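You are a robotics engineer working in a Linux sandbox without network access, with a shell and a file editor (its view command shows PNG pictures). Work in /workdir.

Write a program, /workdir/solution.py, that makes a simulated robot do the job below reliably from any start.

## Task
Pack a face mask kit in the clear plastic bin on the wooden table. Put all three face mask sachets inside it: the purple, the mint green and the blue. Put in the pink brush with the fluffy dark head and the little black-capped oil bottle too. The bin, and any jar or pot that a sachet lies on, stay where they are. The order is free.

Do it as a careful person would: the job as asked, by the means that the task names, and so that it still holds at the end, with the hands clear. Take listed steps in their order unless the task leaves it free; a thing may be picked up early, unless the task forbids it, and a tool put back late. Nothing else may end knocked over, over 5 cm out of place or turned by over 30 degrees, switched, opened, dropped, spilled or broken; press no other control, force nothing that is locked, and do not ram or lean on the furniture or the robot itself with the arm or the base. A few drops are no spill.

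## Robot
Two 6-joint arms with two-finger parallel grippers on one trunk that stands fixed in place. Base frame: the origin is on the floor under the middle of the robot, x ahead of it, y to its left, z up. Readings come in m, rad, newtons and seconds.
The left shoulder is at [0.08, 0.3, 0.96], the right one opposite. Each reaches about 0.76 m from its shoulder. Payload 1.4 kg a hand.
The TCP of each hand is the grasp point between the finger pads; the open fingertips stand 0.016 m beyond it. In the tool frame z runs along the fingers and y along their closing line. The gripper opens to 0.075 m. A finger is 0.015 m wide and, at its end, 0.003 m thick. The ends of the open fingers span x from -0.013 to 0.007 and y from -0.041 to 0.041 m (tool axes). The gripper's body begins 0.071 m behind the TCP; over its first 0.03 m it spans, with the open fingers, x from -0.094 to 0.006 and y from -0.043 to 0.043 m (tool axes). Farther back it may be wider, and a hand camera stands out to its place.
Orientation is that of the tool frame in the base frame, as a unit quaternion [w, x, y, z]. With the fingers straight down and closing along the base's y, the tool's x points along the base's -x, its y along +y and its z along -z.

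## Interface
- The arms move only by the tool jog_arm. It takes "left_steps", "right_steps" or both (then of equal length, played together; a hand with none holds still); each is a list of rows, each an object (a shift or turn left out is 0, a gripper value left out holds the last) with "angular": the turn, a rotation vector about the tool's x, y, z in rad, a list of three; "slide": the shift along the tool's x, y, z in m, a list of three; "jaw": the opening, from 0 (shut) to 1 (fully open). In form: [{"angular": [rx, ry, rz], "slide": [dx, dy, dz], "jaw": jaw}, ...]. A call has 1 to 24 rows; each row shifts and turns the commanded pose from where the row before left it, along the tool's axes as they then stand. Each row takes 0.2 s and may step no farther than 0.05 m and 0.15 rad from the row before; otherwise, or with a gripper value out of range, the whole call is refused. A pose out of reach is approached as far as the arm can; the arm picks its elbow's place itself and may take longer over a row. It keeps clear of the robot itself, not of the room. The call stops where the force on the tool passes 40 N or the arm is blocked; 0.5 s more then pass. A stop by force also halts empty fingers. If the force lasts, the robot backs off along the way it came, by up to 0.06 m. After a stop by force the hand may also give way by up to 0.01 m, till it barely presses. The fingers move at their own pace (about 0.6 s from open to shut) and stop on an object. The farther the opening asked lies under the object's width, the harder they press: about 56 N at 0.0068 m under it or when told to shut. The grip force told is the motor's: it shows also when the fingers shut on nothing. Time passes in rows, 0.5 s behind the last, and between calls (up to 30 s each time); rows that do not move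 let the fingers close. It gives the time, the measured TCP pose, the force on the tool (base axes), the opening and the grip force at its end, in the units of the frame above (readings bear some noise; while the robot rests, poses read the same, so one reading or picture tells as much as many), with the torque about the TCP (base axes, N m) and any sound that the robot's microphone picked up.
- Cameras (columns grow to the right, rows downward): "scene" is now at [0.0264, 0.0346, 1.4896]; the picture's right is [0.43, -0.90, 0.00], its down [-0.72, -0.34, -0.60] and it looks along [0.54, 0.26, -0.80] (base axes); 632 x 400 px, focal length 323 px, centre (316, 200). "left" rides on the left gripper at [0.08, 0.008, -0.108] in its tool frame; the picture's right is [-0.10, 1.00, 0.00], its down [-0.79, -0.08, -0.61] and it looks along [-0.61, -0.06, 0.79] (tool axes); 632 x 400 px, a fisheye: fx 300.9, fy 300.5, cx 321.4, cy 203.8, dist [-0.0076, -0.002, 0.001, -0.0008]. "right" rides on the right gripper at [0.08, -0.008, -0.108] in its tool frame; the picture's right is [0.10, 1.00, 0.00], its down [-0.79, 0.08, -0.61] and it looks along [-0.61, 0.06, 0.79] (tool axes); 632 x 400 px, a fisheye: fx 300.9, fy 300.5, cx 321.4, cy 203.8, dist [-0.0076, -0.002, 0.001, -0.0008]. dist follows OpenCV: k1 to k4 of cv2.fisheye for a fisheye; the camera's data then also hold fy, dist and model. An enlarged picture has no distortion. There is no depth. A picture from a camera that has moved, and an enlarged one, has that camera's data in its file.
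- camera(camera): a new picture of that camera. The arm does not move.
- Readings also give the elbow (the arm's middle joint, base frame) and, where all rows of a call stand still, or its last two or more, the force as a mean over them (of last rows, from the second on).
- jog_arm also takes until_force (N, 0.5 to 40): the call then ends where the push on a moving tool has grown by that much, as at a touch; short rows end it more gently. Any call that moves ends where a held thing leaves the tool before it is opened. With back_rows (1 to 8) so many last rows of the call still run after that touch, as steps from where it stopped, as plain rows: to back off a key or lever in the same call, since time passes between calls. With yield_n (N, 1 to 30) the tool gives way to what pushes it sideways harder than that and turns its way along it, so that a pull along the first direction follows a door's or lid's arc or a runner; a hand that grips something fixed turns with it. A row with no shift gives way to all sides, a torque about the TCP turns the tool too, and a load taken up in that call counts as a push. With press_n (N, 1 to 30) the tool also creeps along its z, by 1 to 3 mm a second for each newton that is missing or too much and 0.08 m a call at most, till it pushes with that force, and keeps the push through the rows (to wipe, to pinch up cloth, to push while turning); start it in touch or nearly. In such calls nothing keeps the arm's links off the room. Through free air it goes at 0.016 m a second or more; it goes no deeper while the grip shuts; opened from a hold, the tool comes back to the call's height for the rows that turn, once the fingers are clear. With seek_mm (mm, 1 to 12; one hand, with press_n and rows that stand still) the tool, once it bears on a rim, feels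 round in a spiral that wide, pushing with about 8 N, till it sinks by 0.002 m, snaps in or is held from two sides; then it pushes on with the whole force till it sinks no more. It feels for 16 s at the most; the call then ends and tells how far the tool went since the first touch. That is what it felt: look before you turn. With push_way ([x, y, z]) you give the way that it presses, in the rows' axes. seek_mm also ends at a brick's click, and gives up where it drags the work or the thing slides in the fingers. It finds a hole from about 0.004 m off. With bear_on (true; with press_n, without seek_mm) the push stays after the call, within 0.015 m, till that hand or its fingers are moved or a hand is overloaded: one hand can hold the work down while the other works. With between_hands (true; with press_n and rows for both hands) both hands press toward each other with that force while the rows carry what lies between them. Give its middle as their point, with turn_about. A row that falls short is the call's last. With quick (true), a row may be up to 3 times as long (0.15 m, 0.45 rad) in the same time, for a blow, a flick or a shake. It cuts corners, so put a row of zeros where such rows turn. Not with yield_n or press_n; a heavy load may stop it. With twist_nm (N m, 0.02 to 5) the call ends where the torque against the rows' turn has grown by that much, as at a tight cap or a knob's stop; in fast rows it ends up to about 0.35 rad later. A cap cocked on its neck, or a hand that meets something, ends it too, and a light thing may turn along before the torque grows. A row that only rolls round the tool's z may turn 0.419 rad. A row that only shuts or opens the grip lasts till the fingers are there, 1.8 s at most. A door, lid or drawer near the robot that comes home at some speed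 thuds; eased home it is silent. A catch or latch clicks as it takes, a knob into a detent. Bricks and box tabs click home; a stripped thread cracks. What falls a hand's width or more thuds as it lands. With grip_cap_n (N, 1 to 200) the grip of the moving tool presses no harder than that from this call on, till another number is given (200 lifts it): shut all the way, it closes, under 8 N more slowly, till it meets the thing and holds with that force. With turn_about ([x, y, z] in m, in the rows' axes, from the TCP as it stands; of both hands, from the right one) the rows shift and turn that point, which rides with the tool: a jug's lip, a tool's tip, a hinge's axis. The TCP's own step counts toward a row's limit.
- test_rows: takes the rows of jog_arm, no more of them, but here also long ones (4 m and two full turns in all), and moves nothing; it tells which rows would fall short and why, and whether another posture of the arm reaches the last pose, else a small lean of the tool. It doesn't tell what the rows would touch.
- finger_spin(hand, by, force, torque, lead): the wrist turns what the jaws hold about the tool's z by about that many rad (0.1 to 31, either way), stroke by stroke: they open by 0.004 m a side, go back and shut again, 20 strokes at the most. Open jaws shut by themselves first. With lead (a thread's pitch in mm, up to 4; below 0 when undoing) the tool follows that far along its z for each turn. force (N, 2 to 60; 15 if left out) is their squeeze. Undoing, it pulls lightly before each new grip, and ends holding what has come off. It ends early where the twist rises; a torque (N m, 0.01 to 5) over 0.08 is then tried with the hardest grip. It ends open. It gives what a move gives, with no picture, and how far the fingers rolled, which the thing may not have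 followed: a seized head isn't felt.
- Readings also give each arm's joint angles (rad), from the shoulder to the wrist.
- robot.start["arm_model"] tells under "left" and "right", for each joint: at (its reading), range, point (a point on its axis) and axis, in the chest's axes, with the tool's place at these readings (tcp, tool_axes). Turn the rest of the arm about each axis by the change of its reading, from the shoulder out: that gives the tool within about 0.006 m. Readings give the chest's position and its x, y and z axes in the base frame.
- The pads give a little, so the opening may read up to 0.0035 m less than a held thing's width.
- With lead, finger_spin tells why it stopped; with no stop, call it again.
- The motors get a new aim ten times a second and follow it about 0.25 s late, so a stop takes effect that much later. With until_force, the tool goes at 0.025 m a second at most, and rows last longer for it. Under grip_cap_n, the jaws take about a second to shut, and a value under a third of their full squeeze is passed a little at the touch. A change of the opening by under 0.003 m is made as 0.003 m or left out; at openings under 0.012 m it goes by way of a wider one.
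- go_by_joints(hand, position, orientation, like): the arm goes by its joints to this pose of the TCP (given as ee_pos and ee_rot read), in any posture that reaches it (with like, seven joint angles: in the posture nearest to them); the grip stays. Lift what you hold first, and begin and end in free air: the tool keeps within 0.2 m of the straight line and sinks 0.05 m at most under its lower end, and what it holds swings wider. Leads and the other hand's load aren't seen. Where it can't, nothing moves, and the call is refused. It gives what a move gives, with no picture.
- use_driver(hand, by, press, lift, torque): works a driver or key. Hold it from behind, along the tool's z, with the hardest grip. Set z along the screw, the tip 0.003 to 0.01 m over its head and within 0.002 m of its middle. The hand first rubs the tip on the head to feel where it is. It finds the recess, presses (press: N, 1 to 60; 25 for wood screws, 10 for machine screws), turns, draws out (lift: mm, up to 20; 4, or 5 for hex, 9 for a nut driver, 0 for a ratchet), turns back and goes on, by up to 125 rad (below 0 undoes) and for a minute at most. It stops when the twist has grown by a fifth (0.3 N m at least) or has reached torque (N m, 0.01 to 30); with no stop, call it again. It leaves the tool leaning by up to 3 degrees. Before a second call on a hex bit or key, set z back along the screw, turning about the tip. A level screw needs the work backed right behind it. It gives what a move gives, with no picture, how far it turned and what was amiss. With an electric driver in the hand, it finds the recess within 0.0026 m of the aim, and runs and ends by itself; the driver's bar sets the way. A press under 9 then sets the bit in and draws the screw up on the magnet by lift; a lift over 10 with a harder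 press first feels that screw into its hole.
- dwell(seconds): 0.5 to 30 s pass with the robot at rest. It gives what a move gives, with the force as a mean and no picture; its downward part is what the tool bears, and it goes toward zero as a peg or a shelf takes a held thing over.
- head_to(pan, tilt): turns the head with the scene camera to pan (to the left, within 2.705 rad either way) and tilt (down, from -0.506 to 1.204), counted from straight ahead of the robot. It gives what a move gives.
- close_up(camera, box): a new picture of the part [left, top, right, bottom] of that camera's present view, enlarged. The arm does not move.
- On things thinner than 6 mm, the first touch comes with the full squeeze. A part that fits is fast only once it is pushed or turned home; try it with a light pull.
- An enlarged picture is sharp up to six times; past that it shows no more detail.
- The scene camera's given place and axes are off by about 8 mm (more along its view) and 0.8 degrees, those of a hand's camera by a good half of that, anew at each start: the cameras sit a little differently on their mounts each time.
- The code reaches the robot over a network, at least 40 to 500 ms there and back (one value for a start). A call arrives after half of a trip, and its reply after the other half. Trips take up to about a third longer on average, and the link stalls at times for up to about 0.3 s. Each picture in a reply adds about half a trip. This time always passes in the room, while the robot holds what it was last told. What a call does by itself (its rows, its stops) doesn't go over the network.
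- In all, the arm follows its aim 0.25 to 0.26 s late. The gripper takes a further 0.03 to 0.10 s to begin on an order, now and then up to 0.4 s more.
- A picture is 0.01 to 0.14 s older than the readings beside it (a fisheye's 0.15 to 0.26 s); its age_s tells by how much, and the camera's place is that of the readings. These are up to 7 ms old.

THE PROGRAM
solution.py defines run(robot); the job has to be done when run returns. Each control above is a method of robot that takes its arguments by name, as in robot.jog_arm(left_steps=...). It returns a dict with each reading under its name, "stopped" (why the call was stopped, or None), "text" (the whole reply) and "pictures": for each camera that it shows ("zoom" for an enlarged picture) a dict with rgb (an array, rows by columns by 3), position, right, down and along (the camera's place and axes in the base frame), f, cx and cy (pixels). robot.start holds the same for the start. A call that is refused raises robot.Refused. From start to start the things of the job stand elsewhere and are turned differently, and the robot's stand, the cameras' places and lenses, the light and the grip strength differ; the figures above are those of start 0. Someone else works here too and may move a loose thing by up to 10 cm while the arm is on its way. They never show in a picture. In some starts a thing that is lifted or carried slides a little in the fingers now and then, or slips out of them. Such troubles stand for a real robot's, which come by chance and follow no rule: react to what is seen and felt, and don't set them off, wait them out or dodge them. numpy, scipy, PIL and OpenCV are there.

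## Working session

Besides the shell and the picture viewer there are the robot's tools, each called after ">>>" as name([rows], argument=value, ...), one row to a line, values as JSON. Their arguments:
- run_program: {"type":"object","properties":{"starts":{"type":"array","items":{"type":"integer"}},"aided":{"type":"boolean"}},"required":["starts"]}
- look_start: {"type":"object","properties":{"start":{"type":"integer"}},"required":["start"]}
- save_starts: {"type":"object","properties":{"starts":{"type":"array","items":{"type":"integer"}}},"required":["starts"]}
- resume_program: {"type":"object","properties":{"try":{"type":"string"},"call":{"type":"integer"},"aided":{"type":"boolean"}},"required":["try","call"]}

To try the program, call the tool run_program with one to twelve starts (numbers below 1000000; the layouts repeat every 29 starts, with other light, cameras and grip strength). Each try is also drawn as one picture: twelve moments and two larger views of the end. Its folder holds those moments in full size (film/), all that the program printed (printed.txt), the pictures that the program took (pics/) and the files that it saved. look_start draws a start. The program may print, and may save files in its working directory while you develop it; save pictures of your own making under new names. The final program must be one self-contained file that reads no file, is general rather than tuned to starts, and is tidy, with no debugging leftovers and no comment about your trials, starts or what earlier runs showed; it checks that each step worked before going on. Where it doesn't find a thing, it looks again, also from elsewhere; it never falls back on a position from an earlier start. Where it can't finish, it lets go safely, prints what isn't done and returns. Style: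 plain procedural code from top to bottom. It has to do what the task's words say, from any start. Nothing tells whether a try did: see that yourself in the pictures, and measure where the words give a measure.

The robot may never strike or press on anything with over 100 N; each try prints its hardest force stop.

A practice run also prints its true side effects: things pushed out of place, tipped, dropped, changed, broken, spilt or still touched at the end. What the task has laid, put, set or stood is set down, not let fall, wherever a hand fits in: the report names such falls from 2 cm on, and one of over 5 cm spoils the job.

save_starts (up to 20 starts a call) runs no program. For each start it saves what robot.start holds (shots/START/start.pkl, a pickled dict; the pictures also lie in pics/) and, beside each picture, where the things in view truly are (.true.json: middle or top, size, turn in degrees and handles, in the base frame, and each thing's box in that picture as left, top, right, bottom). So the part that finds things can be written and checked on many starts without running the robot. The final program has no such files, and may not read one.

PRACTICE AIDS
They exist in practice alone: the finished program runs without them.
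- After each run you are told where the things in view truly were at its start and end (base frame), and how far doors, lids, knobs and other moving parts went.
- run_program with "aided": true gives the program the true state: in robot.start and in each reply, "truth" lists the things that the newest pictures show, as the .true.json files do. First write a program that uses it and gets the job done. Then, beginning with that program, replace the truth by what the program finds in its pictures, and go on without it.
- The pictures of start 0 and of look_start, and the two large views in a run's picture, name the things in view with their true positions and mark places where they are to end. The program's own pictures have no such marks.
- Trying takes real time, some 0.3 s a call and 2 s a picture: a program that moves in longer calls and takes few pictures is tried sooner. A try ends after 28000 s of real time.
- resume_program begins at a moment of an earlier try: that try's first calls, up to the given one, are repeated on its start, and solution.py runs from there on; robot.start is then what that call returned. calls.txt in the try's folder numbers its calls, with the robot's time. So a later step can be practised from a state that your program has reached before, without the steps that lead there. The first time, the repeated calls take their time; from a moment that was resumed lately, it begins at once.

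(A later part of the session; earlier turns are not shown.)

```bash
cd /workdir && wc -l src/*.py && cat src/10_head.py src/20_geom.py src/30_move.py
```

```text
   47 src/10_head.py
  205 src/20_geom.py
  118 src/30_move.py
  417 src/40_see.py
  127 src/45_solids_see.py
  105 src/50_plan.py
  124 src/60_solids.py
  120 src/65_survey.py
  248 src/70_job.py
 1511 total
"""Pack three face mask sachets, a brush and an oil bottle into the clear bin.

The head camera and both arms are first calibrated on the sachets, whose size is known.
Each sachet is pinched by an overhanging end and draped onto the bin's floor; the brush
is laid on the sachets and the bottle is stood beside it.
"""
import itertools

import cv2
import numpy as np
from scipy.optimize import least_squares, minimize
from scipy.spatial.transform import Rotation

# The things of the job, in the order of packing, and their measures (m).
KIT = {"blue": "blue sachet", "mint": "mint green sachet", "purple": "purple sachet",
       "brush": "brush", "bottle": "oil bottle"}
TABLE = 0.8
SACHET_HALF = (0.079, 0.0575)
SACHET_THICK = 0.005
SACHET_HEIGHTS = (0.856, 0.898)          # lying on a jar, on the pot
SUPPORT_RADIUS = 0.037
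BIN_RIM = (0.1012, 0.0718, 0.023)        # half length, half width, corner radius
BIN_FOOT = (0.0942, 0.0638, 0.016)
BIN_TOP = 0.875
BIN_FLOOR = 0.803
BRUSH_HALF = 0.0865
BOTTLE_RADIUS = 0.016
BOTTLE_HEIGHT = 0.083

# The arms (m, rad).
SIDE = {"left": 1.0, "right": -1.0}
LIMITS = np.array([[-2.583, 3.019], [-1.536, 2.059], [0.42, 3.054],
                   [-1.536, 1.536], [0.035, 3.107], [-2.059, 2.059]])
UPPER_ARM, FOREARM, ELBOW_BEND, WRIST, TOOL_Z, TOOL_X = 0.2639, 0.2523, 0.2404, 0.074, 0.1663, 0.0439
PARK = {"left": np.array([-1.3, -0.3, 2.0, 0.6, 1.57, 0.0]),
        "right": np.array([-0.5, -0.3, 2.0, 0.6, 1.57, 0.0])}
FULL_GAP = 0.075
UP = np.array([0.0, 0.0, 1.0])

# What is known of the robot and the table while the job runs.
S = {}


class Failed(Exception):
    """A step did not work."""


# ---------------------------------------------------------------- geometry

def rot(vector):
    return Rotation.from_rotvec(vector).as_matrix()


def rotvec(matrix):
    return Rotation.from_matrix(matrix).as_rotvec()


def heading(yaw):
    return np.stack([np.cos(yaw), np.sin(yaw), 0.0 * np.asarray(yaw)], -1)


def frame(yaw, pitch=0.0):
    """Axes (ahead, left, up) of a direction that dips by pitch."""
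    ahead = heading(yaw) * np.cos(pitch) - UP * np.sin(pitch)
    left = heading(yaw + np.pi / 2)
    return np.column_stack([ahead, left, heading(yaw) * np.sin(pitch) + UP * np.cos(pitch)])


def placed(points, x, y, yaw, z):
    """Points of a flat shape, laid at a place on a level plane."""
    c, s = np.cos(yaw), np.sin(yaw)
    u, v = points[..., 0], points[..., 1]
    return np.stack([x + c * u - s * v, y + s * u + c * v, z + 0.0 * u], -1)


def local(points, x, y, yaw):
    c, s = np.cos(yaw), np.sin(yaw)
    u, v = points[..., 0] - x, points[..., 1] - y
    return c * u + s * v, c * v - s * u


def outline(half_x, half_y, corner, step=0.005):
    """Points on the straight sides of a rounded rectangle, and their outward normals."""
    points, normals = [], []
    for k, (c, s) in enumerate([(1, 0), (0, 1), (-1, 0), (0, -1)]):
        out, along = (half_y, half_x - corner) if k % 2 else (half_x, half_y - corner)
        t = np.linspace(-along, along, int(2 * along / step) + 1)
        points.append(np.column_stack([out * c - t * s, out * s + t * c]))
        normals.append(np.tile([float(c), float(s)], (len(t), 1)))
    return np.vstack(points), np.vstack(normals)


def rect_distance(u, v, half_x, half_y, corner):
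    a, b = np.abs(u) - half_x + corner, np.abs(v) - half_y + corner
    return np.hypot(np.maximum(a, 0), np.maximum(b, 0)) + np.minimum(np.maximum(a, b), 0) - corner


def prism_distance(side, height):
    return np.hypot(np.maximum(side, 0), np.maximum(height, 0)) + np.minimum(np.maximum(side, height), 0)


def segment_distance(points, a, b):
    t = np.clip(((points - a) * (b - a)).sum(-1) / ((b - a) ** 2).sum(-1), 0, 1)
    return np.linalg.norm(points - a - t[..., None] * (b - a), axis=-1)


# ---------------------------------------------------------------- kinematics

def shoulder(hand):
    return np.array([0.06, 0.3 * SIDE[hand], 0.96])


def chain(hand, q):
    """TCP, tool axes, elbow, wrist and the wrist's yaw axis at joint angles q."""
    side, q = SIDE[hand], np.asarray(q, float)
    out, across = heading(-side * q[..., 0]), heading(np.pi / 2 - side * q[..., 0])

    def link(angle):
        return np.sin(angle)[..., None] * out + np.cos(angle)[..., None] * UP

    elbow = shoulder(hand) + 0.02 * out + UPPER_ARM * link(q[..., 1])
    wrist = elbow + FOREARM * link(q[..., 1] + q[..., 2] - ELBOW_BEND)
    dip = q[..., 1] + q[..., 2] + q[..., 3]
    yaw, roll = (side * (q[..., 4] - np.pi / 2))[..., None], (-side * q[..., 5])[..., None]
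    axis = link(dip + np.pi / 2)
    z = np.cos(yaw) * link(dip) + np.sin(yaw) * across
    x = np.cos(roll) * axis + np.sin(roll) * np.cross(z, axis)
    tcp = wrist + WRIST * link(dip) + TOOL_Z * z + TOOL_X * x
    return tcp, np.stack([x, np.cross(z, x), z], -1), elbow, wrist, axis


def true_pose(hand, q):
    """Where the tool really is when the joints read q."""
    fix = S["arm_fix"][hand]
    tcp, axes = chain(hand, q + fix[:6])[:2]
    return tcp + fix[6:9], axes


def solve(hand, tcp, axes):
    """Joint readings that put the tool really at a pose, and their least distance from a limit."""
    side, fix = SIDE[hand], S["arm_fix"][hand]
    x, z = axes[..., 0], axes[..., 2]
    w = tcp - fix[6:9] - TOOL_Z * z - TOOL_X * x - shoulder(hand)
    turn = np.arctan2(w[..., 1], w[..., 0])
    out, across = heading(turn), heading(turn + np.pi / 2)
    dip = np.arctan2((z * out).sum(-1), z[..., 2])
    r = np.hypot(w[..., 0], w[..., 1]) - 0.02 - WRIST * np.sin(dip)
    h = w[..., 2] - WRIST * np.cos(dip)
    stretch = (r * r + h * h - UPPER_ARM ** 2 - FOREARM ** 2) / (2 * UPPER_ARM * FOREARM)
    bend = np.arccos(np.clip(stretch, -1, 1))
    lift = np.arctan2(r, h) - np.arctan2(FOREARM * np.sin(bend), UPPER_ARM + FOREARM * np.cos(bend))
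    pitch = (dip - lift - bend - ELBOW_BEND + np.pi) % (2 * np.pi) - np.pi
    axis = np.cos(dip)[..., None] * out - np.sin(dip)[..., None] * UP
    roll = np.arctan2((np.cross(axis, x) * z).sum(-1), (axis * x).sum(-1))
    yaw = np.arcsin(np.clip((z * across).sum(-1), -1, 1))
    q = np.stack([-side * turn, lift, bend + ELBOW_BEND, pitch, np.pi / 2 + side * yaw, -side * roll], -1) - fix[:6]
    margin = np.minimum(q - LIMITS[:, 0], LIMITS[:, 1] - q).min(-1)
    return q, np.minimum(margin, np.where(np.abs(stretch) > 1, -1.0, 9.0))


# ---------------------------------------------------------------- clearance

def hand_spheres(gap):
    """The gripper as spheres (x, y, z, radius) in the tool frame."""
    depth = [-0.068, -0.056, -0.047, -0.037, -0.017, 0.0, 0.014]
    width = [-0.098, -0.098, -0.07, -0.054, -0.033, -0.018, -0.008]
    thick = [0.028, 0.028, 0.024, 0.019, 0.008, 0.005, 0.003]
    spheres = []
    for z in np.linspace(-0.066, 0.014, 11):
        far = np.interp(z, depth, width)
        for x, s in itertools.product(np.linspace(far, 0.007, int((0.007 - far) / 0.02) + 2), (1, -1)):
            spheres.append([x, s * (gap / 2 + np.interp(z, depth, thick)), z, 0.0])
    for x, y in itertools.product(np.linspace(-0.088, -0.007, 6), (-0.036, 0.0, 0.036)):
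        spheres.append([x, y, -0.084, 0.014])
    spheres += [[-0.045, 0, z, 0.032] for z in (-0.11, -0.13, -0.15, -0.17)]
    spheres += [[x, 0, -0.13, 0.009] for x in (0.0, 0.02, 0.04, 0.06)]
    return np.array(spheres + [[-0.09, 0, -0.108, 0.016], [0.08, 0, -0.122, 0.023]])


def stack_top():
    return BIN_FLOOR + 0.0036 * sum(name in TINTS for name in S["packed"])


def obstacle_distance(points, skip=(), floor=TABLE):
    """Distance of points from the table and the things on it."""
    z = points[..., 2]
    distance = z - floor
    for name, thing in S["things"].items():
        if name in skip:
            continue
        if name == "bin":
            u, v = local(points, *thing)
            taper = 0.1 * np.clip(BIN_TOP - z, 0, None)
            d = prism_distance(np.abs(rect_distance(u, v, *BIN_RIM) + taper) - 0.002, z - BIN_TOP)
        elif name == "brush" or name == "bottle":
            d = np.min([segment_distance(points, a, b) - r for a, b, r in capsules(name, thing)], 0)
        elif name.endswith("support"):
            side = np.hypot(points[..., 0] - thing[0], points[..., 1] - thing[1]) - SUPPORT_RADIUS
            d = prism_distance(side, z - thing[2])
        else:
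            side = rect_distance(*local(points, *thing[:3]), *SACHET_HALF, 0.003)
            d = prism_distance(side, np.abs(z - thing[3]) - 0.003)
        distance = np.minimum(distance, d)
    return distance


def capsules(name, thing):
    """The brush or the bottle, given by its middle and its axis, as capsules."""
    middle, axis = thing
    if name == "brush":
        return [(middle - 0.08 * axis, middle + 0.04 * axis, 0.008),
                (middle + 0.05 * axis, middle + 0.072 * axis, 0.017)]
    return [(middle - 0.028 * axis, middle + 0.028 * axis, BOTTLE_RADIUS)]


def clearance(hand, q, gap, skip=(), tips_free=False):
    """Least distance of the arm from the things, the table and itself, for each row of q."""
    fix = S["arm_fix"][hand]
    tcp, axes, elbow, wrist, axis = chain(hand, q + fix[:6])
    spheres = hand_spheres(gap)
    points = tcp[..., None, :] + np.einsum("...ij,kj->...ki", axes, spheres[:, :3])
    if tips_free:
        points[..., spheres[:, 2] > -0.005, 2] += 0.014
    knuckle = tcp - TOOL_Z * axes[..., 2] - TOOL_X * axes[..., 0]
    links = np.stack([knuckle - 0.04 * axis, (knuckle + wrist) / 2, wrist, (2 * wrist + elbow) / 3], -2)
    radii = np.r_[spheres[:, 3], 0.038, 0.04, 0.048, 0.042]
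    room = (obstacle_distance(np.concatenate([points, links], -2) + fix[6:9], skip) - radii).min(-1)
    foot = shoulder(hand)
    own = np.minimum(segment_distance(points[..., -12:, :], foot, elbow[..., None, :]) - 0.05,
                     segment_distance(points[..., -12:, :], foot, foot - 0.12 * UP) - 0.07)
    return np.minimum(room, (own - spheres[-12:, 3]).min(-1))


def rate(hand, tcp, axes, gap, skip=(), tips_free=False):
    """For candidate paths (one a row): their least clearance and least joint margin."""
    q, margin = solve(hand, tcp, axes)
    margin = margin.min(1)
    margin[np.abs(np.diff(q, axis=1)).max((1, 2), initial=0) > 1.2] = -1
    room = np.full(len(q), -1.0)
    good = np.flatnonzero(margin > 0.02)
    for part in np.array_split(good, len(good) // 100 + 1):
        if len(part):
            room[part] = clearance(hand, q[part], gap, skip, tips_free).min(1)
    return room, margin


def tightness(room, margin):
    """The cost of a small clearance or joint margin."""
    cost = 3 * np.clip(1 - room / 0.014, 0, None) ** 2 + 1.5 * np.clip(1 - margin / 0.2, 0, None) ** 2
    return np.where((room > 0.002) & (margin > 0.02), cost, np.inf)


# ---------------------------------------------------------------- moving

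def joints(hand):
    return np.delete(S["reading"][hand + "_joint angles"], 2)


def tool(hand):
    return true_pose(hand, joints(hand))


def gap_of(hand):
    return S["reading"][hand + "_finger_gap"]


def jog(hand, rows, **options):
    """Play rows on one arm; raises Failed where the robot stops them."""
    for i in range(0, len(rows), 24):
        try:
            S["reading"] = S["robot"].jog_arm(**{hand + "_steps": rows[i:i + 24]}, **options)
        except S["robot"].Refused as refusal:
            raise Failed(f"a move was refused: {refusal}")
        if S["reading"]["stopped"]:
            raise Failed(S["reading"]["stopped"])


def set_gap(hand, gap):
    jog(hand, [{"jaw": float(np.clip(gap / FULL_GAP, 0, 1))}])


def follow(hand, q, speed, **options):
    """Move along a dense list of joint readings, easing in and out."""
    tcp, axes = chain(hand, q)[:2]
    shift = np.linalg.norm(np.diff(tcp, axis=0), axis=1)
    turn = np.linalg.norm(rotvec(axes[:-1].transpose(0, 2, 1) @ axes[1:]), axis=1)
    length = np.r_[0, np.cumsum(np.maximum(shift / (0.2 * speed), turn / 0.125) + 1e-9)]
    pace = np.ones(int(np.ceil(length[-1])))
    if len(pace) > 3:
        pace = np.r_[0.3, 0.7, pace[2:], 0.7, 0.3]
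    marks = np.r_[0, np.cumsum(pace)] * length[-1] / pace.sum()
    tcp, axes = chain(hand, np.column_stack([np.interp(marks, length, joint) for joint in q.T]))[:2]
    jog(hand, [{"slide": (a.T @ (p1 - p0)).tolist(), "angular": rotvec(a.T @ b).tolist()}
               for p0, p1, a, b in zip(tcp, tcp[1:], axes, axes[1:])], **options)


def straight(hand, tcps, axes, speed=0.1, **options):
    """Move the tool on straight lines through true poses."""
    poses = [tool(hand)] + list(zip(np.reshape(tcps, (-1, 3)), np.reshape(axes, (-1, 3, 3))))
    t = np.linspace(0, 1, 21)[1:, None]
    path = [joints(hand)[None]]
    for (p0, a), (p1, b) in zip(poses, poses[1:]):
        path.append(solve(hand, p0 + t * (p1 - p0), a @ rot(t * rotvec(a.T @ b)))[0])
    path = np.clip(np.vstack(path), LIMITS[:, 0] - 0.02, LIMITS[:, 1] + 0.02)
    if np.abs(np.diff(path, axis=0)).max() > 0.4:
        raise Failed("no straight way there")
    follow(hand, path, speed, **options)


def settle(hand, tcp, axes, within=0.002):
    """Take out what the soft joints have left between the tool and its aim."""
    for _ in range(3):
        at, turned = tool(hand)
        if np.linalg.norm(at - tcp) < within and np.linalg.norm(rotvec(turned.T @ axes)) < 0.02:
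            break
        straight(hand, tcp, axes)


def creep_down(hand, height):
    """Sink to a height in ever shorter steps; end early where the soft arm stalls on something."""
    stall = 0.0
    for _ in range(20):
        tcp, axes = tool(hand)
        left = tcp[2] - height
        if left < 0.0007 or stall > (0.006 if left < 0.008 else 0.012):
            break
        step = np.clip(0.4 * left, 0.0012, 0.008)
        jog(hand, [{"slide": (-step * axes[2]).tolist()}])
        stall = 0.85 * max(0.0, stall) + step - (tcp[2] - tool(hand)[0][2])


def load_points(tcp, axes, load):
    """Points of a carried thing in the room; a sachet's free part droops."""
    if load["name"] not in TINTS:
        return tcp[:, None] + np.einsum("nij,kj->nki", axes, load["points"])
    skew, sign, offset = load["grip"]
    held = axes @ pinch_axes(skew, sign).T
    along, across, face = held[..., 0], held[..., 1], held[..., 2]
    droop = DROOP * np.arctan2(-face[:, 2], -along[:, 2])
    angle = droop[:, None, None] * (1 - (1 - (np.arange(8) + 0.5) / 8) ** 3)[:, None]
    line = np.cumsum(np.cos(angle) * along[:, None] + np.sin(angle) * face[:, None], 1) * FREE_LENGTH / 8
    return np.concatenate([tcp[:, None] + line + (v - offset) * across[:, None]
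                           for v in np.linspace(-SACHET_HALF[1], SACHET_HALF[1], 5)], 1)


def swing(hand, goal, load=None, room=0.03):
    """Go to joint readings on an arc that is high enough to clear everything."""
    start = joints(hand)
    t = np.linspace(0, 1, 41)[:, None]
    gap = gap_of(hand)
    best = (-np.inf, None)
    for rise in np.arange(0, 0.9, 0.06):
        bump = rise * np.minimum(1, 2 * np.sin(np.pi * t)) * np.array([0, 1, 0, 0, 0, 0])
        path = start + (goal - start) * t - bump
        free = clearance(hand, path, gap)
        if load:
            free = np.minimum(free, obstacle_distance(load_points(*true_pose(hand, path), load)).min(1))
        wanted = np.minimum(np.minimum(free[0] + 0.15 * t[:, 0], free[-1] + 0.15 * (1 - t[:, 0])), room)
        best = max(best, ((free - wanted).min() - 0.002 * rise, path), key=lambda option: option[0])
        if best[0] > -0.004:
            break
    follow(hand, best[1], 0.13 if load else 0.22)


def park(hand):
    """Fold the arm to its side, out of the head camera's way."""
    if np.abs(joints(hand) - PARK[hand]).max() > 0.1:
        swing(hand, PARK[hand])
```

```bash
cd /workdir && cat src/60_solids.py src/65_survey.py
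```

```text
# ---------------------------------------------------------------- planning for the brush and the bottle

TAKE_GAP = {"brush": 0.04, "bottle": 0.058}
CAP = 0.033              # from the bottle's middle to that of its cap
CORNERS = np.array([[1, 1], [1, -1], [-1, 1], [-1, -1]]) * [0.072, 0.042]
CARRY = 0.125
TIP_ROOM = 0.008         # between the fingertips and the sachets, which crumple when they are pressed


def top_grip(yaw, lean, sign):
    """Tool axes that point down, lean towards a heading and close across it."""
    z = heading(yaw) * np.sin(lean) - UP * np.cos(lean)
    y = sign * heading(yaw + np.pi / 2)
    return np.column_stack([np.cross(y, z), y, z])


def tip_depth(axes, gap):
    """How far the lowest corner of the fingertips lies below the TCP."""
    corners = np.array(list(itertools.product((-0.01, 0.007), (-gap / 2 - 0.003, gap / 2 + 0.003), (0.016,))))
    return -(corners @ axes[2]).min()


def take_path(name, yaw, grip):
    """Tool poses: far from the thing, nearer (2), at the grip, lifted."""
    lean, sign, shift = grip
    axes = top_grip(yaw, lean, sign)
    middle, axis = S["things"][name]
    tcp = middle + shift * axis + 0.003 * axes[:, 0]
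    tcp[2] = max(tcp[2], TABLE + tip_depth(axes, TAKE_GAP[name]) + 0.0015)
    tcp = np.array([tcp - back * axes[:, 2] for back in (0.12, 0.06, 0.025, 0.0)] + [tcp + CARRY * UP])
    return tcp, np.array([axes] * len(tcp))


def pose_in_bin(name, place, standing):
    """The middle and the axis of the brush or the bottle at a place (along, across, turn) in the bin."""
    x, y, _ = placed(place[..., :2], *S["things"]["bin"], 0).T
    return resting(name, x, y, S["things"]["bin"][2] + place[..., 2], stack_top(), standing)


def set_down_path(load, place, roll):
    """Tool poses from high over a place in the bin down to the release."""
    yaw = S["things"]["bin"][2] + place[2]
    axes = rot(roll * heading(yaw)) @ top_grip(yaw, *load["grip"][:2])
    tcp = pose_in_bin(load["name"], place, load["standing"])[0] - axes @ load["offset"]
    tcp[2] = max(tcp[2] + 0.001 * (1 if stack_top() > BIN_FLOOR else -1),
                 stack_top() + tip_depth(axes, load["gap"]) + TIP_ROOM)
    tcp = tcp + np.array([[CARRY], [0.06], [0.027], [0.0]]) * UP
    return tcp, np.array([axes] * len(tcp))


def solid_load(name, grip, tcp, axes):
    """The brush or the bottle as a tool at this pose holds it, and the opening that frees it."""
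    middle, axis = S["things"][name]
    under = np.array([a + t * (b - a) - r * UP for a, b, r in capsules(name, (middle, axis)) for t in (0, 0.5, 1)])
    standing = axis[2] > 0.7
    return {"name": name, "grip": grip, "standing": standing, "offset": (middle - tcp) @ axes * [1, 0, 1],
            "points": (under - tcp) @ axes, "gap": 0.025 if name == "brush" else 0.034 if standing else 0.045}


def corner_places():
    """The corners of the empty bin, each costed by how well the sachets are then laid beside the bottle."""
    pose, places = S["things"]["bottle"], []
    for corner in CORNERS:
        S["things"]["bottle"] = pose_in_bin("bottle", np.r_[corner, 0], True)
        cost = sum(plan_sachet(name, 8.0)[0] for name in TINTS if name in S["things"])
        places += [(np.r_[corner, turn], cost) for turn in np.radians(range(0, 360, 30))]
    S["things"]["bottle"] = pose
    least = min(cost for _, cost in places)
    return [(place, cost - least) for place, cost in places]


def bin_places(name):
    """Places in the bin, each with its cost: a bare corner for the standing bottle, else the roomiest ones."""
    standing = S["things"][name][1][2] > 0.7
    if standing and stack_top() == BIN_FLOOR:
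        return corner_places()
    turns = [0.0] if standing else np.radians(np.arange(0, 360, 10))
    grid = np.array(list(itertools.product(np.linspace(-0.045, 0.045, 7), np.linspace(-0.03, 0.03, 5), turns)))
    room = np.min([obstacle_distance(a + t * (b - a), (name,), floor=0.0) - r
                   for a, b, r in capsules(name, pose_in_bin(name, grid, standing)) for t in np.linspace(0, 1, 9)], 0)
    cost = 3 * np.clip(1 - room / 0.016, 0, None) ** 2 + 6 * np.abs(grid[:, 0]) + 6 * np.abs(grid[:, 1])
    turns = np.radians(np.arange(0, 360, 30)) if standing else [0.0]
    return [(grid[i] + [0, 0, turn], cost[i]) for i in np.argsort(cost)[:5 if standing else 24] for turn in turns]


def best_take(hand, name, grip):
    """The cheapest heading in which this grip takes the thing: its cost and the heading."""
    axis = S["things"][name][1]
    standing = axis[2] > 0.7
    yaws = np.radians(np.arange(0, 360, 15)) if standing else [np.arctan2(axis[1], axis[0])]
    tcp, axes = map(np.array, zip(*[take_path(name, yaw, grip) for yaw in yaws]))
    cost = tightness(*rate(hand, tcp, axes, TAKE_GAP[name], (name,), tips_free=not standing))
    return cost.min(), yaws[cost.argmin()]


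def best_set_down(hand, load, places):
    """The cheapest way to set a load down at one of these places: its cost, the place and the roll."""
    rolls = [0.0] if load["standing"] else [0.0, 0.25, -0.25, 0.5, -0.5]
    ways = [(place, roll, cost + 2 * abs(roll)) for place, cost in places for roll in rolls]
    tcp, axes = map(np.array, zip(*[set_down_path(load, place, roll) for place, roll, _ in ways]))
    cost = tightness(*rate(hand, tcp, axes, load["gap"], (load["name"],), tips_free=not load["standing"]))
    cost += [way[2] for way in ways]
    return cost.min(), *ways[cost.argmin()][:2]


def plan_solid(name, places):
    """The hand and the grip (lean, sign, shift) with which the brush or the bottle best gets to a place."""
    standing = S["things"][name][1][2] > 0.7
    leans = np.radians([0, 15, 30, 42] if standing else [0, 15, -15, 28, -28, 40, -40])
    shifts = [0.0, -0.02, -0.04] if name == "brush" else [CAP if standing else 0.0]
    best = (np.inf, None, None)
    for shift, lean, sign, hand in itertools.product(shifts, leans, (1, -1), SIDE):
        grip, cost = (lean, sign, shift), 1.5 * abs(lean) + 50 * (shifts[0] - shift)
        if cost < best[0]:
            take_cost, yaw = best_take(hand, name, grip)
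            cost += take_cost
        if cost < best[0]:
            tcp, axes = take_path(name, yaw, grip)
            cost += best_set_down(hand, solid_load(name, grip, tcp[3], axes[3]), places)[0]
        if cost < best[0]:
            best = (cost, hand, grip)
    return best


# ---------------------------------------------------------------- looking for the things

LOOKOUTS = ([0.5, 0.18], [0.52, 0.5], [0.52, -0.2], [0.35, 0.15], [0.75, 0.2])


def in_bin(point, margin=0.0):
    return rect_distance(*local(point, *S["things"]["bin"]), *BIN_RIM) < margin


def first_look():
    """Find the sachets, turning the head about if need be, and calibrate the head camera on them."""
    sightings = {}
    for spot in LOOKOUTS:
        aim_head(np.r_[spot, TABLE])
        view = S["view"]
        for name in TINTS:
            found = None if name in sightings else find_sachet(name, view, raw=True)
            if found:
                sightings[name] = found
        if len(sightings) == len(TINTS):
            break
    if not sightings:
        raise Failed("no sachet was found")
    calibrate_head(sightings)


def place_sachet(name, view):
    """Note where a sachet lies in this view, and on what."""
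    if name in S["taken"] and floor_change(S["taken"].pop(name), (S["things"]["bin"], S["bin view"])) > 0.3:
        S["packed"].add(name)
        return True
    if name in S["things"]:
        pose, share, _ = fit_sachet(view, name, S["things"][name], 1e-4)
        if share > 0.6 and np.linalg.norm((pose - S["things"][name])[:2]) < 0.005:
            return True
    found = find_sachet(name, view)
    if found is None:
        return False
    rough, close, _ = found
    height = min(SACHET_HEIGHTS + (TABLE + SACHET_THICK / 2,), key=lambda z: abs(z - rough[3]))
    x, y, _ = on_plane(close, project(close, rough[[0, 1, 3]]), height)
    S["things"][name] = pose = fit_sachet(close, name, np.array([x, y, rough[2], height]), 1e-4)[0]
    support = S["things"].get(name + " support")
    if pose[3] > TABLE + 0.02 and (support is None or np.linalg.norm(support[:2] - pose[:2]) > 0.03):
        S["things"][name + " support"] = pose[[0, 1, 3]] - 0.003 * UP
    return True


def place_solid(name, view):
    """Note where the brush or the bottle is, on the table or in the bin."""
    score, pose = see_on_table(view, name)
    if 0.5 < score < 0.88:
        score, pose = see_on_table(zoom(pose[0], 0.12), name)
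    if score > 0.75 and not in_bin(pose[0]):
        S["things"][name] = pose
        S["packed"].discard(name)
        return True
    if name in S["taken"]:
        score, pose = see_in_bin(S["bin view"], name)
        if score > 0.6:
            S["things"][name] = pose
            S["packed"].add(name)
    return name in S["packed"]


def place_bin(view):
    """Note where the bin is, and keep a close picture of it."""
    found = measure_bin(S["things"]["bin"]) if "bin" in S["things"] else None
    found = found or find_bin(view)
    if found:
        S["things"]["bin"], S["bin view"] = found
    return bool(found)


def survey(names):
    """Look with the head camera where the bin and these things are now; gives those that were not found."""
    missing = ["bin"] + list(names)
    for i, spot in enumerate(LOOKOUTS):
        if i or S.get("turned"):
            aim_head(np.r_[spot, TABLE])
        S["turned"] = i > 0
        view = zoom(np.r_[spot, TABLE], 0.28)
        if i == 0:
            S["table view"] = view
        if "bin" in missing and not place_bin(view):
            continue
        missing = [name for name in missing if name != "bin"
                   and not (place_sachet if name in TINTS else place_solid)(name, view)]
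        if not missing:
            break
    if "bin" in missing:
        raise Failed("the bin was not found")
    for name in missing:
        S["things"].pop(name, None)
    return missing


def floor_change(before, after):
    """The share of the bin's floor whose colour differs between two (pose, picture) pairs of the bin."""
    grid = np.dstack(np.meshgrid(np.linspace(-0.06, 0.06, 25), np.linspace(-0.04, 0.04, 17)))
    first, second = [read_at(cv2.blur(cam["tint"], (5, 5)), project(cam, placed(grid, *pose, stack_top())))
                     for pose, cam in (before, after)]
    return (np.linalg.norm(first - second, axis=2) > 0.09).mean()


def still_there(name, place, seen):
    """Fail on a thing that is not seen at its place, unless a full look has confirmed that place since the last doubt."""
    if not seen and np.linalg.norm(S["doubted"].pop(name, np.inf) - place[:2]) > 0.005:
        S["doubted"][name] = place[:2]
        raise Failed(f"the {KIT.get(name, name)} is not seen where it was")
    return seen


def check_bin():
    """Check that the bin's lines, lengthwise and crosswise, still show where they were; an arm may hide some."""
    pose = S["things"]["bin"]
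    close = zoom(np.r_[pose[:2], TABLE + 0.04], 0.15)
    sides = bin_sides(close, ridge_maps(close), pose)
    still_there("bin", pose, min(sides[0::2].max(), sides[1::2].max()) > 0.4)
```

```bash
cd /workdir && cat src/70_job.py
```

```text
# ---------------------------------------------------------------- taking and setting down

SACHET_SQUEEZE = 5.0
SOLID_SQUEEZE = 40.0
HELD_WIDTH = {"brush": (0.007, 0.02), "bottle": (0.015, 0.038), **dict.fromkeys(TINTS, (0.0007, 0.012))}
EASY = 3.6               # a plan that costs more is cramped


def shut(hand, squeeze):
    jog(hand, [{"jaw": 0.0}, {}, {}, {}], grip_cap_n=squeeze)


def holds(hand, name):
    return HELD_WIDTH[name][0] < gap_of(hand) < HELD_WIDTH[name][1]


def check_hold(hand, name):
    if not holds(hand, name):
        raise Failed("the fingers are empty")


def carry(hand, load, tcp, axes):
    swing(hand, solve(hand, tcp, axes)[0], load)
    settle(hand, tcp, axes, 0.003)
    check_hold(hand, load["name"])


def withdraw(hand):
    """Let go, draw the hand back and up, and park it."""
    for _ in range(3):
        try:
            tcp, axes = tool(hand)
            if tcp[2] < 0.93 and np.abs(joints(hand) - PARK[hand]).max() > 0.2:
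                set_gap(hand, gap_of(hand) + 0.012)
                straight(hand, tcp - 0.035 * axes[:, 2] + np.array([[0.005], [0.08]]) * UP, [axes, axes], 0.06)
            return park(hand)
        except Failed as failure:
            print(f"{hand} arm: {failure}")


def take_sachet(name, hand, grip, pick):
    """Pinch a sachet by an end that overhangs its jar, and lift it."""
    sachet = S["things"][name]
    set_gap(hand, PINCH_GAP)
    tcp, axes = pick_path(sachet, *pick, grip)
    swing(hand, solve(hand, tcp[0], axes[0])[0])
    seen, share, _ = fit_sachet(hand_picture(hand), name, sachet, 1e-4)
    if still_there(name, sachet, share > 0.45 and np.linalg.norm((seen - sachet)[:3] * [1, 1, 0.08]) < 0.015):
        sachet = seen
    tcp, axes = pick_path(sachet, *pick, grip)
    straight(hand, tcp[1], axes[1])
    settle(hand, tcp[1], axes[1], 0.004)
    straight(hand, tcp[2], axes[2], 0.05)
    settle(hand, tcp[2], axes[2], 0.003)
    shut(hand, SACHET_SQUEEZE)
    check_hold(hand, name)
    at, turned = tool(hand)
    level = frame(sachet[2] + pick[0], pick[1])
    grip = (np.arctan2(*(level.T @ turned[:, 2])[1::-1]), grip[1], (at[:2] - sachet[:2]) @ level[:2, 1])
    return {"name": name, "grip": grip, "lift": (tcp[2:], axes[2:])}


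def lay_sachet(hand, load):
    """Lower a hanging sachet into the bin and drape it on the floor."""
    cost, way = best_lay(hand, load["grip"])
    if cost == np.inf:
        raise Failed("no way to lay it was found")
    tcp, axes = lay_path(*way, load["grip"])
    carry(hand, load, tcp[0], axes[0])
    check_bin()
    straight(hand, tcp[1], axes[1], 0.06)
    straight(hand, tcp[2], axes[2], 0.06)
    straight(hand, tcp[3:6], axes[3:6], 0.06)
    settle(hand, tcp[5], axes[5], 0.004)
    set_gap(hand, RELEASE_GAP)
    straight(hand, [tcp[6], tcp[6] + 0.06 * UP], [axes[6], axes[6]], 0.06)


def take_solid(name, hand, grip):
    """Grip the brush by its handle or the bottle by its body, and lift it."""
    set_gap(hand, TAKE_GAP[name])
    yaw = best_take(hand, name, grip)[1]
    tcp, axes = take_path(name, yaw, grip)
    swing(hand, solve(hand, tcp[0], axes[0])[0])
    cam = hand_picture(hand)
    add_solid_colours(cam)
    middle, axis = S["things"][name]
    score, (seen, seen_axis) = fit_solid(cam, name, (middle, axis), TABLE)
    ray = (seen - cam["position"]) / np.linalg.norm(seen - cam["position"])
    off = np.cross(ray, np.cross(seen - middle, ray))
    if still_there(name, middle, score > 0.6 and np.linalg.norm(off) < 0.013 and seen_axis @ axis > 0.985):
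        S["things"][name] = middle + 0.7 * off * [1, 1, 0], axis
        tcp, axes = take_path(name, yaw, grip)
    near = 1 if name == "bottle" else 2
    straight(hand, tcp[near], axes[near], 0.08)
    settle(hand, tcp[near], axes[near])
    straight(hand, tcp[3], axes[3], 0.05)
    settle(hand, tcp[3], axes[3])
    shut(hand, SOLID_SQUEEZE)
    check_hold(hand, name)
    return dict(solid_load(name, grip, *tool(hand)), lift=(tcp[3:], axes[3:]))


def set_solid_down(hand, load, places=None):
    """Set the brush or the bottle down in the bin, or at one of these places on the table."""
    name = load["name"]
    cost, *way = best_set_down(hand, load, places or bin_places(name, load["standing"]))
    if cost == np.inf:
        raise Failed("no way to set it down was found")
    tcp, axes = set_down_path(load, *way)
    carry(hand, load, tcp[0], axes[0])
    if not places:
        check_bin()
    straight(hand, tcp[2], axes[2], 0.07)
    settle(hand, tcp[2], axes[2], 0.003)
    creep_down(hand, tcp[3, 2])
    check_hold(hand, name)
    set_gap(hand, LEAVE_GAP[name])
    straight(hand, tcp[0], axes[0], 0.07)


def stand_aside(hand, load):
    """Raise a load and swing it out of the head camera's view of the bin."""
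    tcp, axes = tool(hand)
    straight(hand, tcp + max(load["lift"][0][-1, 2] + 0.02 - tcp[2], 0.01) * UP, axes, 0.06)
    swing(hand, np.r_[min(joints(hand)[0], -0.45), joints(hand)[1:]], load)


def deliver(hand, load, places=None):
    """Lift a load and bring it to its place. After a mishap, back away and try anew; in the end, put it back."""
    name, (tcp, axes) = load["name"], load["lift"]
    del S["things"][name]
    S["taken"][name] = S["things"]["bin"], S["bin view"]
    straight(hand, tcp[1:], axes[1:], 0.07)
    for attempt in range(4):
        try:
            if attempt:
                stand_aside(hand, load)
                survey([])
            check_hold(hand, name)
            return lay_sachet(hand, load) if name in TINTS else set_solid_down(hand, load, places)
        except Failed:
            S["reading"] = S["robot"].dwell(seconds=1.0)
            if not holds(hand, name):
                raise
    stand_aside(hand, load)
    carry(hand, load, tcp[-1], axes[-1])
    straight(hand, tcp[-2::-1], axes[-2::-1], 0.05)
    raise Failed("it could not be brought to its place")


# ---------------------------------------------------------------- the job

def places_aside(name, standing, tcp, axes):
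    """Free places on the table, clear of a hand that works at this pose."""
    grid = np.array(list(itertools.product(np.arange(0.3, 0.75, 0.025), np.arange(-0.4, 0.7, 0.025), [0.0], [TABLE])))
    spots, view = grid[:, [0, 1, 3]], S["table view"]
    ring = spots[:, None] + (0.05 if standing else 0.1) * heading(np.linspace(0, 2 * np.pi, 24))
    wood = (np.linalg.norm(read_at(view["tint"], project(view, ring)) - WOOD, axis=2) < 0.17).mean(1) > 0.9
    away = segment_distance(spots[:, :2], tcp[:2], (tcp - 0.4 * axes[:, 2])[:2]) > (0.14 if standing else 0.2)
    grid = grid[wood & away & (elbow_room(name, grid, standing) > 0.065) & ~in_bin(spots)]
    cost = 2 * np.linalg.norm(grid[:, :2] - S["things"][name][0][:2], axis=1)
    return [(grid[i] + [0, 0, turn, 0], cost[i]) for i in np.argsort(cost)[:6] for turn in np.radians(range(0, 360, 45))]


def move_solid(name, places=None):
    standing = S["things"][name][1][2] > 0.7
    _, hand, grip = plan_solid(name, places or bin_places(name, standing))
    if hand is None:
        raise Failed("no way to take it was found")
    deliver(hand, take_solid(name, hand, grip), places)
    park(hand)


def make_way(sachet):
    """Set the bottle or the brush aside if a sachet is much better taken without it."""
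    for name in ("bottle", "brush"):
        if name not in S["things"] or name in S["packed"]:
            continue
        pose = S["things"].pop(name)
        _, _, grip, pick = plan_sachet(sachet, EASY)
        S["things"][name] = pose
        if grip is not None:
            tcp, axes = pick_path(S["things"][sachet], *pick, grip)
            places = places_aside(name, pose[1][2] > 0.7, tcp[2], axes[2])
            if places:
                move_solid(name, places)
                return True
    return False


def pack_sachet(name):
    _, hand, grip, pick = plan_sachet(name, EASY)
    if hand is None:
        if make_way(name):
            return
        _, hand, grip, pick = plan_sachet(name)
    if hand is None:
        raise Failed("no way to take it was found")
    deliver(hand, take_sachet(name, hand, grip, pick))
    park(hand)


def prepare():
    """Fold the arms away, find the things, and calibrate the cameras and the arms."""
    for hand in SIDE:
        tcp, axes = tool(hand)
        straight(hand, tcp + 0.09 * UP, axes, 0.2)
        park(hand)
    first_look()
    survey(KIT)
    for hand in SIDE:
        calibrate_arm(hand)
        park(hand)


def pack_kit():
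    """Look, pack the next thing that is not in the bin, and look again."""
    tries = dict.fromkeys(KIT, 0)
    while True:
        survey([name for name in KIT if name not in TINTS or name not in S["packed"]])
        waiting = [name for name in KIT if name in S["things"] and name not in S["packed"] and tries[name] < 6]
        if not waiting:
            return
        name = waiting[0]
        tries[name] += 1
        try:
            (pack_sachet if name in TINTS else move_solid)(name)
        except Failed as failure:
            print(f"{KIT[name]}: {failure}")
            for hand in SIDE:
                withdraw(hand)


def run(robot):
    S.clear()
    S.update(robot=robot, reading=robot.start, things={}, taken={}, doubted={}, packed=set(), cast={},
             head_fix=np.zeros(6), arm_fix={hand: np.zeros(15) for hand in SIDE},
             views={hand: [] for hand in SIDE})
    try:
        prepare()
        pack_kit()
    except (Failed, robot.Refused) as failure:
        print(f"Stopped: {failure}")
        for hand in SIDE:
            withdraw(hand)
    left_out = [KIT[name] for name in KIT if name not in S["packed"]]
    print("Not in the bin: " + ", ".join(left_out) if left_out else "The kit is packed.")
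```

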